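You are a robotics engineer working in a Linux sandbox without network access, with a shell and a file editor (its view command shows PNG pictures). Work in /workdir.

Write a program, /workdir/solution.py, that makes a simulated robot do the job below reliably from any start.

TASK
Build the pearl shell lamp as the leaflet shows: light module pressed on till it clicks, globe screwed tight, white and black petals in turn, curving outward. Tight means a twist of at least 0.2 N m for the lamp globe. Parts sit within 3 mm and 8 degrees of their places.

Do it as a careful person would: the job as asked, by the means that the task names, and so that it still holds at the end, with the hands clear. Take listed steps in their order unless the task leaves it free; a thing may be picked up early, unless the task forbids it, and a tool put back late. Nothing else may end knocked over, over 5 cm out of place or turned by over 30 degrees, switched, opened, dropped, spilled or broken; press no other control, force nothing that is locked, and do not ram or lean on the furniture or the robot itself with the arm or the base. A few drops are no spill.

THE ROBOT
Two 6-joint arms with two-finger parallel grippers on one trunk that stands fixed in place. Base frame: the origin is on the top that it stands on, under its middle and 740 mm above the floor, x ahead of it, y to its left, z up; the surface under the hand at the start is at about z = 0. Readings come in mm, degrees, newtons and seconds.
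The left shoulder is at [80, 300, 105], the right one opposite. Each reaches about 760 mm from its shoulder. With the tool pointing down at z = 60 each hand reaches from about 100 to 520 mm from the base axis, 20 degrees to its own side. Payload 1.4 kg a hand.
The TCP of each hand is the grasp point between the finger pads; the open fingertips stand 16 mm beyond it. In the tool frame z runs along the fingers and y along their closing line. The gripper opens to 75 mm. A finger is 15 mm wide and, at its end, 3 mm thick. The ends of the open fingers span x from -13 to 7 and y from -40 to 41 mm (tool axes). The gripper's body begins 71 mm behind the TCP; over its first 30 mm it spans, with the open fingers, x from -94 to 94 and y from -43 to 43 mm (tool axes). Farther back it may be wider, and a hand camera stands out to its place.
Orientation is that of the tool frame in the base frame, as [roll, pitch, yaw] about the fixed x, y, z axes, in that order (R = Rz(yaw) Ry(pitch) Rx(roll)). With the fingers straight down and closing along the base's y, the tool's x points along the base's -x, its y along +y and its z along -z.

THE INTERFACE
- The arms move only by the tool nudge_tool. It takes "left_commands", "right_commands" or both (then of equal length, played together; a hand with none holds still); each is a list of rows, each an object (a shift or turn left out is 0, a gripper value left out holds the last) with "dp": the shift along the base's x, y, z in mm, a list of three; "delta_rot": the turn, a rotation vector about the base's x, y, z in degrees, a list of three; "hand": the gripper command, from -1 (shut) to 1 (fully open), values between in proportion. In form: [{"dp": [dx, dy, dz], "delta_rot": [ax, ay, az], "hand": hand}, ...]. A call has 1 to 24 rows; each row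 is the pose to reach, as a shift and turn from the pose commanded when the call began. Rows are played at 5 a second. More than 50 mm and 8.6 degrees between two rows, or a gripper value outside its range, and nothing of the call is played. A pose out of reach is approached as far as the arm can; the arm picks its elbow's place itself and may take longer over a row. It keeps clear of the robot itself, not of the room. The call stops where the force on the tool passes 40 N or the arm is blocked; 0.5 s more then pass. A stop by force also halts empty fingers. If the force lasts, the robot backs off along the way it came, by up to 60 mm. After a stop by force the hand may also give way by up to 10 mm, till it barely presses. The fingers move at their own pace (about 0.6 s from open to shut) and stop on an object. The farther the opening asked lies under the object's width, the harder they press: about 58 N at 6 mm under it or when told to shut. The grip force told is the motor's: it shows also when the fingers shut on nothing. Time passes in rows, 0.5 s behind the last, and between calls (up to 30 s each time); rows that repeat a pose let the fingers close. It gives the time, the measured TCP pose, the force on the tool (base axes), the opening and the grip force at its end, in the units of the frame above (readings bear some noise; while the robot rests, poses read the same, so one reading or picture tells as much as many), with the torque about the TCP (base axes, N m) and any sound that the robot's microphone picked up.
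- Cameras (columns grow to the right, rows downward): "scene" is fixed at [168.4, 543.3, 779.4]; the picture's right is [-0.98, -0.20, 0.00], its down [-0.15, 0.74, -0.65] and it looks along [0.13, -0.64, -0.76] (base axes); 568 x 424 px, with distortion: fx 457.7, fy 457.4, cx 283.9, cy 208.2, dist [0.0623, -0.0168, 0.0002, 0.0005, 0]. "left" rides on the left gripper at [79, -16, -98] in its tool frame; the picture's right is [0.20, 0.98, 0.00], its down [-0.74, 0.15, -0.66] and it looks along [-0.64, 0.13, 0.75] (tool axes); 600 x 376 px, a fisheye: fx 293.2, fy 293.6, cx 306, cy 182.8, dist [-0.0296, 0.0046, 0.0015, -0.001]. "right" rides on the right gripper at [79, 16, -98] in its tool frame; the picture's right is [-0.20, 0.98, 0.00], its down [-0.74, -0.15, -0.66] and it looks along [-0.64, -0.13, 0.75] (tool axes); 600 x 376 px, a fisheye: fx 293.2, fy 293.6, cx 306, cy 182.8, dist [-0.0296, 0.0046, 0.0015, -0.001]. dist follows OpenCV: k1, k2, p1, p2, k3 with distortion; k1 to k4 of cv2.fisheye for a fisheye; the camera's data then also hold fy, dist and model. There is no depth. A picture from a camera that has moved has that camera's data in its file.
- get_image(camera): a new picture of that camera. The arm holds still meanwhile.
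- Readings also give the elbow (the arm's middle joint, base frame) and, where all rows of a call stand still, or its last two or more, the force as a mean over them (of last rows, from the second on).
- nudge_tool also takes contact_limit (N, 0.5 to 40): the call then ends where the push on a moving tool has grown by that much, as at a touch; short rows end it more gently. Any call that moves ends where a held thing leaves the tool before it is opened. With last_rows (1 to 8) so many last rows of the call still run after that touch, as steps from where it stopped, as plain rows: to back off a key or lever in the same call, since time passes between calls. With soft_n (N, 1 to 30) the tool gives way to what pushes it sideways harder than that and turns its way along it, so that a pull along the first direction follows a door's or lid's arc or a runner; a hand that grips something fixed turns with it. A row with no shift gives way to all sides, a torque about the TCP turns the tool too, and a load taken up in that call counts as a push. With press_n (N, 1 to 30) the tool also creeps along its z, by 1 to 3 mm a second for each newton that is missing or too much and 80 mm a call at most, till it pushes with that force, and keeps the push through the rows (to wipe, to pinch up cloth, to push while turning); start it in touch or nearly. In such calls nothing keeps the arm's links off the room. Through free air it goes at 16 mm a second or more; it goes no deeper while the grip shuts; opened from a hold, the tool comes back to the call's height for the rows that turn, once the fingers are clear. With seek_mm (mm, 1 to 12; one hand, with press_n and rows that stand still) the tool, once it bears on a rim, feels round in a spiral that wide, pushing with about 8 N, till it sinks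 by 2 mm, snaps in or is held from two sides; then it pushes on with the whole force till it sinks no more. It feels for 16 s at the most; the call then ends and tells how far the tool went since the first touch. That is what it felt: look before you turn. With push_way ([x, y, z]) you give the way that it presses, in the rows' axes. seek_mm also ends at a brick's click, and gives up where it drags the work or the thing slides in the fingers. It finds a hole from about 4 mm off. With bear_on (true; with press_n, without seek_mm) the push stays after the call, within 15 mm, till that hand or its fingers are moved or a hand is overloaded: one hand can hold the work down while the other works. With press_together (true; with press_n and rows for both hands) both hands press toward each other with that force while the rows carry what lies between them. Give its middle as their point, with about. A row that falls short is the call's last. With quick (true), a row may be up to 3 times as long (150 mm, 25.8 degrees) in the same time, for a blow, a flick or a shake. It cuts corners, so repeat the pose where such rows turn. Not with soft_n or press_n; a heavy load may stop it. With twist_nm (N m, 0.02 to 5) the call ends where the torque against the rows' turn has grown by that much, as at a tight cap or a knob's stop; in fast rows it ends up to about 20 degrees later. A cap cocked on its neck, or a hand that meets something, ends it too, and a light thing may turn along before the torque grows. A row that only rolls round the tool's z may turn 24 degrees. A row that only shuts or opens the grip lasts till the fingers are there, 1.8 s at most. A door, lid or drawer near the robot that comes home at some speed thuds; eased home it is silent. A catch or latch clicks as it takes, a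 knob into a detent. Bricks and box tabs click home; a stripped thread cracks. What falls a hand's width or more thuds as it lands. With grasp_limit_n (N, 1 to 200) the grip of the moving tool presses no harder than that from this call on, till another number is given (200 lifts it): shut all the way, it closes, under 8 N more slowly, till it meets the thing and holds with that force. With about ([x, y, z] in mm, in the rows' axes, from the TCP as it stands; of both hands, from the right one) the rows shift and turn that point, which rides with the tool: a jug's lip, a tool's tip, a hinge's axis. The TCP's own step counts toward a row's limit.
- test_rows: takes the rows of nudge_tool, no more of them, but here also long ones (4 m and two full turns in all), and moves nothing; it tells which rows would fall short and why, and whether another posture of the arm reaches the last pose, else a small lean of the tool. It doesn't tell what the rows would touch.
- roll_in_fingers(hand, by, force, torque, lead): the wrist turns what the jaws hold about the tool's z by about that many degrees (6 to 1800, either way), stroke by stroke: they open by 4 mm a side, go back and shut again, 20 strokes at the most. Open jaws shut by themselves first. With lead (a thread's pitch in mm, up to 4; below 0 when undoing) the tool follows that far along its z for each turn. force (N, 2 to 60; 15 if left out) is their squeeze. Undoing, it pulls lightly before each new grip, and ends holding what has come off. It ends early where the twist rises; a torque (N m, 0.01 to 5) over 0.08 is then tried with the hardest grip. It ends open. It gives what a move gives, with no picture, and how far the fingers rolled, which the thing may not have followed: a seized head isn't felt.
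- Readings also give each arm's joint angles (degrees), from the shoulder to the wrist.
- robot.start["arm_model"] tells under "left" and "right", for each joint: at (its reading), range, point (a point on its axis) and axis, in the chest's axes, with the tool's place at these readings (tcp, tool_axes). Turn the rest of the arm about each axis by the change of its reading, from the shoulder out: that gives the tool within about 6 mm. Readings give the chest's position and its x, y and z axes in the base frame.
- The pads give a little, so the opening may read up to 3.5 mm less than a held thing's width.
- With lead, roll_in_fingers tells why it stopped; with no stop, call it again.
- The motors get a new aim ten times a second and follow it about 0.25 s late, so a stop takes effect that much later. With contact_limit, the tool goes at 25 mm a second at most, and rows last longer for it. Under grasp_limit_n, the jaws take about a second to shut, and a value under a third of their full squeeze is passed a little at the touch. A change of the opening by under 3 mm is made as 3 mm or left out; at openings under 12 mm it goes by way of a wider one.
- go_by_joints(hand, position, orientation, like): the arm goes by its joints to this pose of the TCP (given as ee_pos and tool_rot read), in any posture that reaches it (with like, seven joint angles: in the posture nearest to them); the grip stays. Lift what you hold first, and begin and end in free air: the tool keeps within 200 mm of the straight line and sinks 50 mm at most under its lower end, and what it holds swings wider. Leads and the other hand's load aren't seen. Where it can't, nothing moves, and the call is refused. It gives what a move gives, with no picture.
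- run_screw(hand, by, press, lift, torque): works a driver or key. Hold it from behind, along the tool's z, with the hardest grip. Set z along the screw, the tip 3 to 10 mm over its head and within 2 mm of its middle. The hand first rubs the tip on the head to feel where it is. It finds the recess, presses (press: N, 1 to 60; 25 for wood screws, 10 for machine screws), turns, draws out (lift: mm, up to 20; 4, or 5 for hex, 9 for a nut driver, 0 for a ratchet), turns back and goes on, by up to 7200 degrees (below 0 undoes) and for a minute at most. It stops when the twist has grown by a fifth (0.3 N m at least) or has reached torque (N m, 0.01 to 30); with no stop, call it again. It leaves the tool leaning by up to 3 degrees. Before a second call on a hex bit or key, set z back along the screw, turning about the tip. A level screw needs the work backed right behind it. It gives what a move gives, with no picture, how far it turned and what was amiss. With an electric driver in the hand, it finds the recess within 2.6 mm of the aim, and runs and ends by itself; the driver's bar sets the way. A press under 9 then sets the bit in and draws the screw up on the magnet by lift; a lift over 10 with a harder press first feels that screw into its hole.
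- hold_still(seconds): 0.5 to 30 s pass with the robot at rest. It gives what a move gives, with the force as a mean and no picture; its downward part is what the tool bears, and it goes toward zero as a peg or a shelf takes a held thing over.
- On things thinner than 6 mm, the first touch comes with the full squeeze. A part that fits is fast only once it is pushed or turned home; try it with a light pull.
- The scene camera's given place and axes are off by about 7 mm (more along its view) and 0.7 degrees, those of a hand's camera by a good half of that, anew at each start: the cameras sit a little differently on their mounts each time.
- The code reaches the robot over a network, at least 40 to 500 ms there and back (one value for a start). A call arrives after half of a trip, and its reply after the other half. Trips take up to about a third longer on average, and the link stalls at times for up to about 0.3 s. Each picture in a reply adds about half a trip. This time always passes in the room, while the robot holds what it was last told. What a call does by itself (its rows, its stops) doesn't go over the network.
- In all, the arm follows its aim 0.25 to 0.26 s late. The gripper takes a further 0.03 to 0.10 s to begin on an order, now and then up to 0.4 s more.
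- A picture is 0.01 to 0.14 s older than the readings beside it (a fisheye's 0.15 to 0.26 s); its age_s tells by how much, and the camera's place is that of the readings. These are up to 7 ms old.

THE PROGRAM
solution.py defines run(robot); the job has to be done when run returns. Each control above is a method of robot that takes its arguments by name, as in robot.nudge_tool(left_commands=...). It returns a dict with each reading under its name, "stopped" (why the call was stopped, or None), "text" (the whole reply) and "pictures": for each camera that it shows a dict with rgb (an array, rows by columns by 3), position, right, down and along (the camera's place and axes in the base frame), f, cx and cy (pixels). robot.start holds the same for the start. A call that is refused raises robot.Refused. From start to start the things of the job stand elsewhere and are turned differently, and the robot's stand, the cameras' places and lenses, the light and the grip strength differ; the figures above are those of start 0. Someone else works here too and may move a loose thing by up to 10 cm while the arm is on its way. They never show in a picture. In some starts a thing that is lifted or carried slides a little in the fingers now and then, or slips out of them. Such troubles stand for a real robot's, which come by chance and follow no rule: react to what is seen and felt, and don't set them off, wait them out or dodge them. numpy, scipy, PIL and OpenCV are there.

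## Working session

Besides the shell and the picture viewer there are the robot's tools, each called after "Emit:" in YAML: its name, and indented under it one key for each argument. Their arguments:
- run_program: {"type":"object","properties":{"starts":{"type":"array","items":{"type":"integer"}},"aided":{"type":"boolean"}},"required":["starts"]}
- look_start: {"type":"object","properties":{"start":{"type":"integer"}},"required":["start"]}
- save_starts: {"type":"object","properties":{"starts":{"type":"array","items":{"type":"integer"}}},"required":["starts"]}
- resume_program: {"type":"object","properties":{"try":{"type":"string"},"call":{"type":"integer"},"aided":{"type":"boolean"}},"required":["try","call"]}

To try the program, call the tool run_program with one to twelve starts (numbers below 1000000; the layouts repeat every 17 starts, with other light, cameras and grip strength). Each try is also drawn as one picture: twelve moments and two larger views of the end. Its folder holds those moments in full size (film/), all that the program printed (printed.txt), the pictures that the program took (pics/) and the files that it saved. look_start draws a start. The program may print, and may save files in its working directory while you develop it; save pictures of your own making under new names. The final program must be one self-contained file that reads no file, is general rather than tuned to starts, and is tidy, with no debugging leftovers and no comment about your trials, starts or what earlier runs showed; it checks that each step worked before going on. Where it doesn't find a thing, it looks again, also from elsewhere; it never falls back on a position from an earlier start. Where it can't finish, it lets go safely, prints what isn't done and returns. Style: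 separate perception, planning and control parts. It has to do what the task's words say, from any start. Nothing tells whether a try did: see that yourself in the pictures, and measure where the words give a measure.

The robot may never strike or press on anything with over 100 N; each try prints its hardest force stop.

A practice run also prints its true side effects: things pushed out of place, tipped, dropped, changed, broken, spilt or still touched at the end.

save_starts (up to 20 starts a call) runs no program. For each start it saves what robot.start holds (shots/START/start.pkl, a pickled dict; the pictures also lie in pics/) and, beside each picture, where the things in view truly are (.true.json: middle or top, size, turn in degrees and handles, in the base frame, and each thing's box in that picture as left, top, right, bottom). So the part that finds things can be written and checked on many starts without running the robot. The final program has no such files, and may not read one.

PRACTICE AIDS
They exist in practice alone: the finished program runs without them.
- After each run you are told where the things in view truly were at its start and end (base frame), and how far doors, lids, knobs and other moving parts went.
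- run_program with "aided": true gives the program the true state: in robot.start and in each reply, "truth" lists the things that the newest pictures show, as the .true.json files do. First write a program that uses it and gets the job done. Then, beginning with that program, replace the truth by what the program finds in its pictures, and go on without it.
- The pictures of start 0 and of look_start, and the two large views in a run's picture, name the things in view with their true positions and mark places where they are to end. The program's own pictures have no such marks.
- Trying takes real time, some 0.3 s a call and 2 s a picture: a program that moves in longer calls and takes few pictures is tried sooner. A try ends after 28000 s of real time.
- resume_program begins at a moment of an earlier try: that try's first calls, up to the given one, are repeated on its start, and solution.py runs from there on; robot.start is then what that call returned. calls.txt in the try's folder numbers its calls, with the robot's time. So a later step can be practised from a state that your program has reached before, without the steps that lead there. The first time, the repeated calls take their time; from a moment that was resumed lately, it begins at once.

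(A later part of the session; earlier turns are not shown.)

```bash
cd /workdir; ls; ls runs | tail -12; wc -l src/*.py
```

```text
build.sh
dev
pics
runs
shots
solution.py
src
start0
view
045_start149
045_start150
046_start139
046_start150
047_start136
047_start138
047_start139
047_start142
047_start143
047_start144
047_start149
047_start150
   140 src/10_geometry.py
   135 src/15_shapes.py
   370 src/20_vision.py
   405 src/25_world.py
   169 src/30_room.py
   459 src/35_routes.py
   222 src/40_control.py
   479 src/50_job.py
  2379 total
```

```bash
cd /workdir; cat src/50_job.py
```

```text
# ======================================================================================
# THE JOB
# ======================================================================================

SURVEY = np.array([  # joint angles from which a hand's camera sees its half of the table
    [-50, -13, 102, 61, 87, 25], [-53, -25, 97, 78, 86, 23], [-45, -45, 116, 80, 82, 17], [0, -45, 116, 80, 82, 17],
    [0, -24, 96, 78, 90, 0], [0, -4, 93, 60, 90, 0], [33, -14, 84, 81, 84, 94], [29, -31, 111, 81, 85, 45],
    [45, -44, 115, 79, 90, 0], [50, -38, 102, 73, 72, 71]], float)
GRIPS = {"battery": 25, "module": 25, "globe": 25, "white petal": 20, "black petal": 20}  # in N
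TRIES = 24  # steps that one part may take


class Job:
    """Builds the lamp stage by stage; after each step it plans anew from what the hands hold and the cameras see."""

    def __init__(self, robot):
        self.world = World(robot.start)
        self.heard = []
        self.hands = {side: Hand(robot, arm, self.heard) for side, arm in self.world.arms.items()}
        self.whites = self.slot = self.lost_at = self.rested = self.busy = None
        self.turned, self.tight = 0.0, False

    @property
    def clicked(self):
        """Whether the module has snapped in and not come off since."""
        return [sound for sound in self.heard if sound in ("snap", "pop")][-1:] == ["snap"]

    # ---- moving about ----

    def posture(self, side):
        hand, load = self.hands[side], self.world.loads[side]
        if load is None:
            return Posture(hand.joints, hand.opening)
        return Posture(hand.joints, load.width, placed(load.pose, part_balls(load.kind)))

    def room(self, side):
        return Room(self.world, side, self.world.things, self.posture(other_side(side)))

    def travel(self, side, joints):
        hand, posture = self.hands[side], self.posture(side)
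        if not joint_margin(joints) > 0:
            raise Trouble(f"the {side} arm can't reach its goal")
        way = self.room(side).path(hand.joints, joints, posture.gap, posture.load)
        if way is None:
            self.world.mishaps[side] = np.r_[self.world.mishaps[side], [joints]]
            raise Trouble(f"no free way for the {side} arm")
        self.busy, hand.bias = side, np.zeros(6)
        for corner in way:
            try:
                hand.play([corner])
            except Stopped as stop:
                if "left the tool" not in str(stop):
                    ahead = hand.joints + 8 * unit(corner - hand.joints)
                    self.world.barred[side] = np.r_[self.world.barred[side], [ahead]]
                raise

    def park(self, side):
        if abs(self.hands[side].joints - PARKED).max() > 4:
            self.travel(side, PARKED)

    def reach(self, side, tool):
        """Brings a hand to rest at a pose."""
        hand = self.hands[side]
        self.travel(side, hand.arm.joints_for(tool))
        hand.settle(tool, tries=1)
        return hand

    def look_from(self, side, joints):
        hand = self.hands[side]
        self.park(other_side(side))
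        self.travel(side, joints)
        hand.play([hand.aim] * 2)
        return hand.look()

    def looks_at(self, point, count=3):
        """Pictures of a place from all round, taken one by one as they are asked for."""
        for side in sorted(SIDES, key=lambda side: -SIDES[side] * point[1]):
            for joints in viewpoints(Room(self.world, side, self.world.things), point, self.posture(side), count):
                yield self.look_from(side, joints)

    def looks_over_table(self):
        for side, joints in itertools.product(SIDES, SURVEY):
            posture = self.posture(side)
            if Room(self.world, side, self.world.things).clearance(joints[None], posture.gap, posture.load) > 15:
                yield self.look_from(side, joints)

    # ---- finding things ----

    def survey(self):
        world, views = self.world, []
        for side, hand in self.hands.items():
            own = []
            for joints in SURVEY:
                hand.play([joints] * 3)
                own.append(hand.picture())
            hand.play([PARKED])
            learn_table_colour(own)
            world.find_mount(own[::3])
            views += own
        for view in views:
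            view.mask_fingers()
            view.even_light()
        world.find_base(views)
        if not world.all("base"):
            raise Trouble("the lamp's base is nowhere to be seen")
        world.calibrate()
        world.locate(world.base, views, 5)
        world.calibrate()
        world.find(world.missing(), views, (1.5, 0.5))
        for slack in (5, 3):
            for thing in world.things:
                world.locate(thing, views, slack)
            world.calibrate()
        world.find(world.missing(), views)

    def search(self, kind, near=None):
        """Looks for a missing thing around a place, and then all over the table."""
        views, known = [], len(self.world.all(kind))
        for view in itertools.chain([] if near is None else self.looks_at(near * [1, 1, 0]), self.looks_over_table()):
            views.append(view)
            if len(views) > 1:
                self.world.find([kind], views[-3:])
            if len(self.world.all(kind)) > known:
                return
        raise Trouble(f"the {kind} is nowhere to be seen")

    def face_lamp(self, side, tool, slot=None):
        """Brings a hand to a pose by the lamp; gives the lamp's pose as the hand's camera finds it on the way."""
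        world, load = self.world, self.world.loads[side]
        self.park(other_side(side))
        hand = self.reach(side, vantage(self.room(side), tool, self.posture(side), load, slot))
        view = hand.look()
        if load is not None:
            self.check_load(side, view)
        before, lamp = world.base.pose, world.sight_lamp(view)
        if lamp is None:
            looks = itertools.chain([view], self.looks_at(world.base.middle), self.looks_over_table())
            found = any(world.find_lamp(look) for look in looks)
            raise Trouble("the lamp had to be looked for" if found else "the lamp is nowhere to be seen")
        world.move_lamp(lamp)
        if norm(difference(lamp, before)) > 12:
            raise Trouble("the lamp has moved")
        if norm(difference(tool, hand.tool)) > 8:
            hand.glide(lamp @ inv(before) @ tool)
        return lamp

    def check_load(self, side, view=None):
        """Makes sure that a hand still holds its part, and how."""
        hand, load = self.hands[side], self.world.loads[side]
        if not load.fills(hand.gap):
            raise Trouble(f"the {side} hand has lost the {load.kind}")
        return load.width < 10 or load.refine(view or hand.look(), hand.arm.mount)

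    def check_fitted(self, thing, view):
        """Makes sure that a part sits in its seat; otherwise it counts as a loose one again."""
        for look in itertools.chain([view], self.looks_at(thing.middle, 2)):
            offset = self.world.sight_fitted(look, thing)
            if offset is not None:
                return
        self.world.things.remove(thing)
        self.lost_at = thing.middle
        raise Trouble(f"the {thing.kind} is not in its seat")

    # ---- the steps ----

    def take(self, hand, kind, grasp, pose):
        """Closes a hand on a part that lies at this pose, from where the hand waits before it."""
        tool = pose @ grasp.tool
        low = apply(tool, hand_balls(hand.side, round(grasp.opening))[:, :3])[:, 2].min() < 4.5
        hand.glide(shift(z=-1.0 * low) @ tool, pace=5)
        slip = unscrew(inv(hand.tool) @ tool) * [1, 0, 1, 0, 1, 0]
        hand.shut(HARDEST_GRIP if grasp.width < 10 else GRIPS[kind])
        load = Load(kind, grasp.width, screw(slip) @ inv(grasp.tool if grasp.squared is None else grasp.squared))
        if not load.fills(hand.gap):
            hand.open(grasp.opening)
            hand.glide(tool @ shift(z=-APPROACH))
            raise Trouble(f"the {hand.side} hand has missed the {kind}")
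        load.width, load.doubt = hand.gap, load.slack(2.0 if is_petal(kind) else 0.8)
        return load

    def pick(self, thing, step):
        world, grasp, hand = self.world, step.grasp, self.hands[step.side]
        self.park(other_side(step.side))
        hand.opening = float(grasp.opening)
        self.reach(step.side, step.tool @ shift(z=-APPROACH))
        spin = inv(thing.pose) @ step.pose
        for slack in (4, 1.5):
            if slack < 4:
                hand.settle(thing.pose @ spin @ grasp.tool @ shift(z=-28), tries=2)
            view = hand.look()
            sighting = world.sight(view, thing, thing.doubt(slack, slack, 1.5, 2.0 if is_petal(thing.kind) else 0.7))
            if not sighting.good:
                world.things.remove(thing)
                hand.glide(step.tool @ shift(z=-APPROACH))
                return self.search(thing.kind, thing.middle)
            thing.pose = view.pose @ sighting.pose
            if norm(difference(thing.pose @ spin @ grasp.tool, step.tool)) > 8:
                return hand.glide(step.tool @ shift(z=-APPROACH))
        world.things.remove(thing)
        self.lost_at, self.rested = thing.middle, thing.pose
        world.loads[hand.side] = self.take(hand, thing.kind, grasp, thing.pose @ spin)
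        hand.glide(shift(z=45) @ hand.tool, pace=10)
        return self.check_load(hand.side)

    def hand_over(self, side, step):
        world, load, taker = self.world, self.world.loads[side], self.hands[step.side]
        self.park(step.side)
        giver = self.reach(side, step.pose @ inv(load.pose))
        self.check_load(side)
        pose = giver.tool @ load.pose
        taker.opening = float(step.grasp.opening)
        self.reach(step.side, pose @ step.grasp.tool @ shift(z=-APPROACH))
        view = taker.look()
        sighting = sight(view, SHAPES[load.kind], inv(view.pose) @ pose, Thing(load.kind, pose).doubt(3, 1.5, 3, 1.5),
                         giver.fingers_in(view))
        if sighting.good:
            pose = view.pose @ sighting.pose
        taker.settle(pose @ step.grasp.tool @ shift(z=-30), tries=2)
        taken = self.take(taker, load.kind, step.grasp, pose)
        world.loads = {side: None, step.side: taken}
        giver.open(load.width + 16)
        giver.glide(giver.tool @ shift(z=-APPROACH))
        taker.play([taker.aim])
        view = giver.look()
        taken.refine(view, inv(taker.tool) @ view.pose, taker.fingers_in(view), (2.0, 0.7))
        self.check_load(step.side)
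        self.park(side)

    def lay(self, step):
        load = self.world.loads[step.side]
        self.park(other_side(step.side))
        hand = self.reach(step.side, shift(z=45) @ step.tool)
        self.check_load(step.side)
        tool = step.pose @ inv(load.pose)
        hand.glide(shift(z=12) @ tool)
        hand.glide(tool, pace=4)
        self.let_go(hand, Thing(load.kind, step.pose), tool)

    def let_go(self, hand, thing, tool):
        hand.open(self.world.loads[hand.side].width + 20)
        self.world.loads[hand.side] = None
        self.world.things.append(thing)
        hand.glide(tool @ shift(z=-50), pace=10)

    def fit(self, step):
        world, load, hand = self.world, self.world.loads[step.side], self.hands[step.side]
        entry, seat = entry_for(load.kind, step.grasp), inv(world.base.pose) @ step.pose
        hover = entry.pose(step.pose, entry.landing + (entry.depth + HOVER) * UP)
        lamp = self.face_lamp(step.side, hover @ inv(load.pose), slot_of(seat) if is_petal(load.kind) else None)
        mouth = lamp @ seat @ shift(z=entry.depth)
        try:
            depth = insert(hand, load, mouth, entry)
        except Stopped:
            depth = 0
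        if depth < 0.7 * entry.depth or load.kind == "globe" and not self.clicked:
            hand.glide(shift(z=HOVER + max(mouth[2, 3] - (hand.tool @ load.pose)[2, 3], 0)) @ hand.tool, pace=5)
            raise Trouble(f"the {load.kind} has not gone in well")
        if load.kind == "globe":
            seat, self.turned = shift(z=GLOBE_LOOSE), 0.0
        tool, thing = hand.tool, Thing(load.kind, world.base.pose @ seat, seat=seat)
        hand.glide(tool)
        self.let_go(hand, thing, tool)
        self.check_fitted(thing, hand.look())

    def watch_from(self, side, joints):
        """Takes a hand to a post by the lamp; gives its picture and the lamp's pose in that."""
        world, hand = self.world, self.hands[side]
        self.travel(side, joints)
        hand.play([hand.aim] * 3)
        view = hand.look()
        lamp = world.sight_lamp(view)
        if lamp is None:
            looks = itertools.chain([view], self.looks_at(world.base.middle), self.looks_over_table())
            found = any(world.find_lamp(look) for look in looks)
            raise Trouble("the lamp had to be looked for" if found else "the lamp is nowhere to be seen")
        if norm(difference(lamp, world.base.pose)) > 14:
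            world.move_lamp(lamp)
            raise Trouble("the lamp has moved")
        return view, lamp

    def fit_petal(self, step):
        """One hand plants the petal while the other hand's camera watches its foot."""
        world, load, hand = self.world, self.world.loads[step.side], self.hands[step.side]
        watcher, entry = self.hands[other_side(step.side)], entry_for(load.kind, step.grasp)
        mouth, seat = step.pose @ shift(z=entry.depth), inv(world.base.pose) @ step.pose
        hover, low = entry.pose(mouth, entry.landing + STANDOFF * UP, 0.5), entry.pose(mouth, entry.landing + 6 * UP)
        tools = [low @ step.grasp.tool, hover @ step.grasp.tool, step.tool, step.tool @ shift(z=-50)]
        holder = [np.concatenate(arm_balls(hand.arm, Posture(hand.arm.joints_for(tool), 20))) for tool in tools]
        joints, ways, worths = watch_posts(Room(world, watcher.side, world.things), load.kind, mouth, low, holder)
        if not len(joints):
            raise Trouble("no place to watch the slot from")
        first = np.argmax(worths * np.sin(np.radians(np.minimum(angle_between(ways, ways[0]), 60))))
        held = Load(load.kind, load.width, load.pose, load.doubt + covariance([4, 4, 4, 1.5, 1.5, 1.5], inv(load.pose)))

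        def look(view=None):
            view = view or watcher.look()
            camera = world.base.pose @ inv(lamp) @ view.pose
            others = [(thing.shape, inv(camera) @ thing.pose) for thing in [world.base] + world.fitted]
            others += [(finger, inv(camera) @ hand.tool) for finger in finger_shapes(hand.gap)]
            if not (held.fills(hand.gap) and held.follow(view, inv(hand.tool) @ camera, others)):
                raise Trouble(f"the {held.kind} can't be seen over its slot")

        def look_again():
            held.doubt = held.doubt + covariance([0.5, 0.5, 0.5, 0.3, 0.3, 0.3], shift(z=30))
            look()

        self.park(step.side)
        watcher.opening = 0.0
        lamp = self.watch_from(watcher.side, joints[first])[1]
        self.reach(step.side, hover @ inv(load.pose))
        look()
        hand.settle(shift(z=4) @ low @ inv(held.pose), tries=2)
        look_again()
        view, lamp = self.watch_from(watcher.side, joints[0])
        look(view)
        self.busy = step.side
        for _ in range(3):
            with suppress(Stopped):
                if plant(hand, held, mouth, entry, look_again) > entry.depth - 2.5:
                    break
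            hand.glide(shift(z=6 + max(mouth[2, 3] - (hand.tool @ held.pose)[2, 3], 0)) @ hand.tool, pace=4)
            look_again()
        else:
            hand.glide(hover @ inv(held.pose))
            raise Trouble(f"the {load.kind} has not gone in well")
        tool, thing = hand.tool, Thing(load.kind, step.pose, seat=seat)
        hand.glide(tool)
        self.let_go(hand, thing, tool)
        world.sight_fitted(watcher.look(), thing)

    def press_module(self):
        if self.world.all("globe") and self.world.all("globe")[0].seat is not None:
            raise Trouble("the module has come loose under the globe")
        found = press_step(self.world, [side for side, load in self.world.loads.items() if load is None])
        if found is None:
            return self.put_down()
        side, tool = found
        hand, on_lamp = self.hands[side], inv(self.world.base.pose) @ tool
        hand.opening = 0.0
        lamp = self.face_lamp(side, tool @ shift(z=-40))
        hand.shut(HARDEST_GRIP)
        press(hand, lamp @ on_lamp)
        return hand.glide(tool @ shift(z=-40))

    def screw_globe(self):
        """Turns the globe till it resists, and then once more, slowly and with a firmer grip."""
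        found = screw_stroke(self.world)
        if found is None:
            raise Trouble("no hand can turn the globe")
        side, stroke = found
        hand, on_lamp = self.hands[side], inv(self.world.base.pose) @ stroke
        hand.opening = OPEN
        stroke = self.face_lamp(side, stroke[0] @ shift(z=-APPROACH)) @ on_lamp
        hand.settle(stroke[0] @ shift(z=-10))
        span = STROKE_STEP * (len(stroke) - 1)
        for _ in range(int(1250 / span) + 1):
            share, resisted = turn_stroke(hand, stroke, 16)
            self.turned += share * span
            if resisted:
                break
        self.tight = turn_stroke(hand, stroke[:5], 25, split=4)[1] and self.turned > 600
        hand.glide(stroke[0] @ shift(z=-APPROACH))
        if self.tight:
            globe = self.world.all("globe")[0]
            globe.seat = shift(z=GLOBE_TIGHT)
            globe.pose = self.world.base.pose @ globe.seat
            self.world.sight_fitted(hand.look(), globe)

    # ---- choosing the next step ----

    def free_seats(self, kind):
        """The seats that are left for a kind of part, by their slots."""
        base = self.world.base.pose
        if not is_petal(kind):
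            return {0: base @ shift(z=SEATS[kind][1])}
        self.whites = self.whites or white_slots(self.world)
        return {slot: slot_pose(base, slot) for slot in self.world.open_slots
                if (slot in self.whites) == (kind == "white petal")}

    def held_grasp(self, side):
        load = self.world.loads[side]
        return Grasp(inv(load.pose), min(load.width + 16, OPEN), load.width)

    def install(self, kind):
        """Takes one step toward fitting the parts of this kind."""
        world = self.world
        for side, load in world.loads.items():
            if load is not None:
                return self.carry_on(side, load) if load.kind == kind else self.put_down()
        if kind in world.missing():
            return self.search(kind, self.lost_at)
        seats = self.free_seats(kind)
        pairs = petal_matches(world, kind, list(seats), world.things)[1] if is_petal(kind) else [(world.loose(kind)[0], 0)]
        for thing, self.slot in pairs:
            step = Planner(world, kind, [(seats[self.slot], 0)]).from_table(thing.pose)
            if step is not None:
                return self.pick(thing, step)
        raise Trouble(f"no way to take the {kind}")

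    def carry_on(self, side, load):
        seats = [(seat, LAY_COST / 2 * (slot != self.slot)) for slot, seat in self.free_seats(load.kind).items()]
        step = Planner(self.world, load.kind, seats).from_hand(side, self.held_grasp(side), self.rested)
        if step is None:
            raise Trouble(f"no way on for the {load.kind}")
        if step.action == "pass":
            self.hand_over(side, step)
        elif step.action == "lay":
            self.lay(step)
        elif is_petal(load.kind):
            self.fit_petal(step)
        else:
            self.fit(step)

    def put_down(self):
        """Lays whatever the hands hold on a free place of the table."""
        for side, load in self.world.loads.items():
            if load is not None:
                places = lay_places(Room(self.world, side, self.world.things), load.kind, self.held_grasp(side))
                step = next(places, None)
                if step is None:
                    raise Trouble(f"no place to lay the {load.kind}")
                self.lay(step)

    def recover(self):
        """Notes the posture in which a step has failed, and whether a part has been lost."""
        if self.busy:
            self.world.mishaps[self.busy] = np.r_[self.world.mishaps[self.busy], [self.hands[self.busy].joints]]
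        for side, hand in self.hands.items():
            load = self.world.loads[side]
            if load is not None:
                hand.play([hand.aim] * 2)
                if not load.fills(hand.gap):
                    self.lost_at = hand.tool[:3, 3]
                    self.world.loads[side] = None
                    hand.open(load.width + 20)

    def stages(self):
        """The leaflet's steps in order: their names, whether they are done, and what takes them a step further."""
        def fitting(kind):
            for number in range(WANTED[kind]):
                name = f"fitting {kind} {number + 1}" if is_petal(kind) else f"fitting the {kind}"
                yield name, sum(thing.kind == kind for thing in self.world.fitted) > number, lambda: self.install(kind)

        yield "finding the base", bool(self.world.all("base")), self.survey
        yield from fitting("battery")
        yield from fitting("module")
        yield "pressing the module on", self.clicked, self.press_module
        yield from fitting("globe")
        yield "screwing the globe tight", self.tight, self.screw_globe
        yield from fitting("white petal")
        yield from fitting("black petal")

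    def advance(self, action):
        self.busy = None
        try:
            action()
        except Trouble as trouble:
            print(f"Trying again: {trouble}.")
            with suppress(Trouble):
                self.recover()

    def run(self):
        tries = Counter()
        while True:
            left = [(name, action) for name, done, action in self.stages() if not done]
            if not left or tries[left[0][0]] == TRIES:
                break
            tries[left[0][0]] += 1
            self.advance(left[0][1])
        self.advance(self.put_down)
        for side in SIDES:
            self.advance(partial(self.park, side))
        print("Not done: " + ", ".join(name for name, _ in left) if left else "The lamp is built.")


def run(robot):
    Job(robot).run()
```

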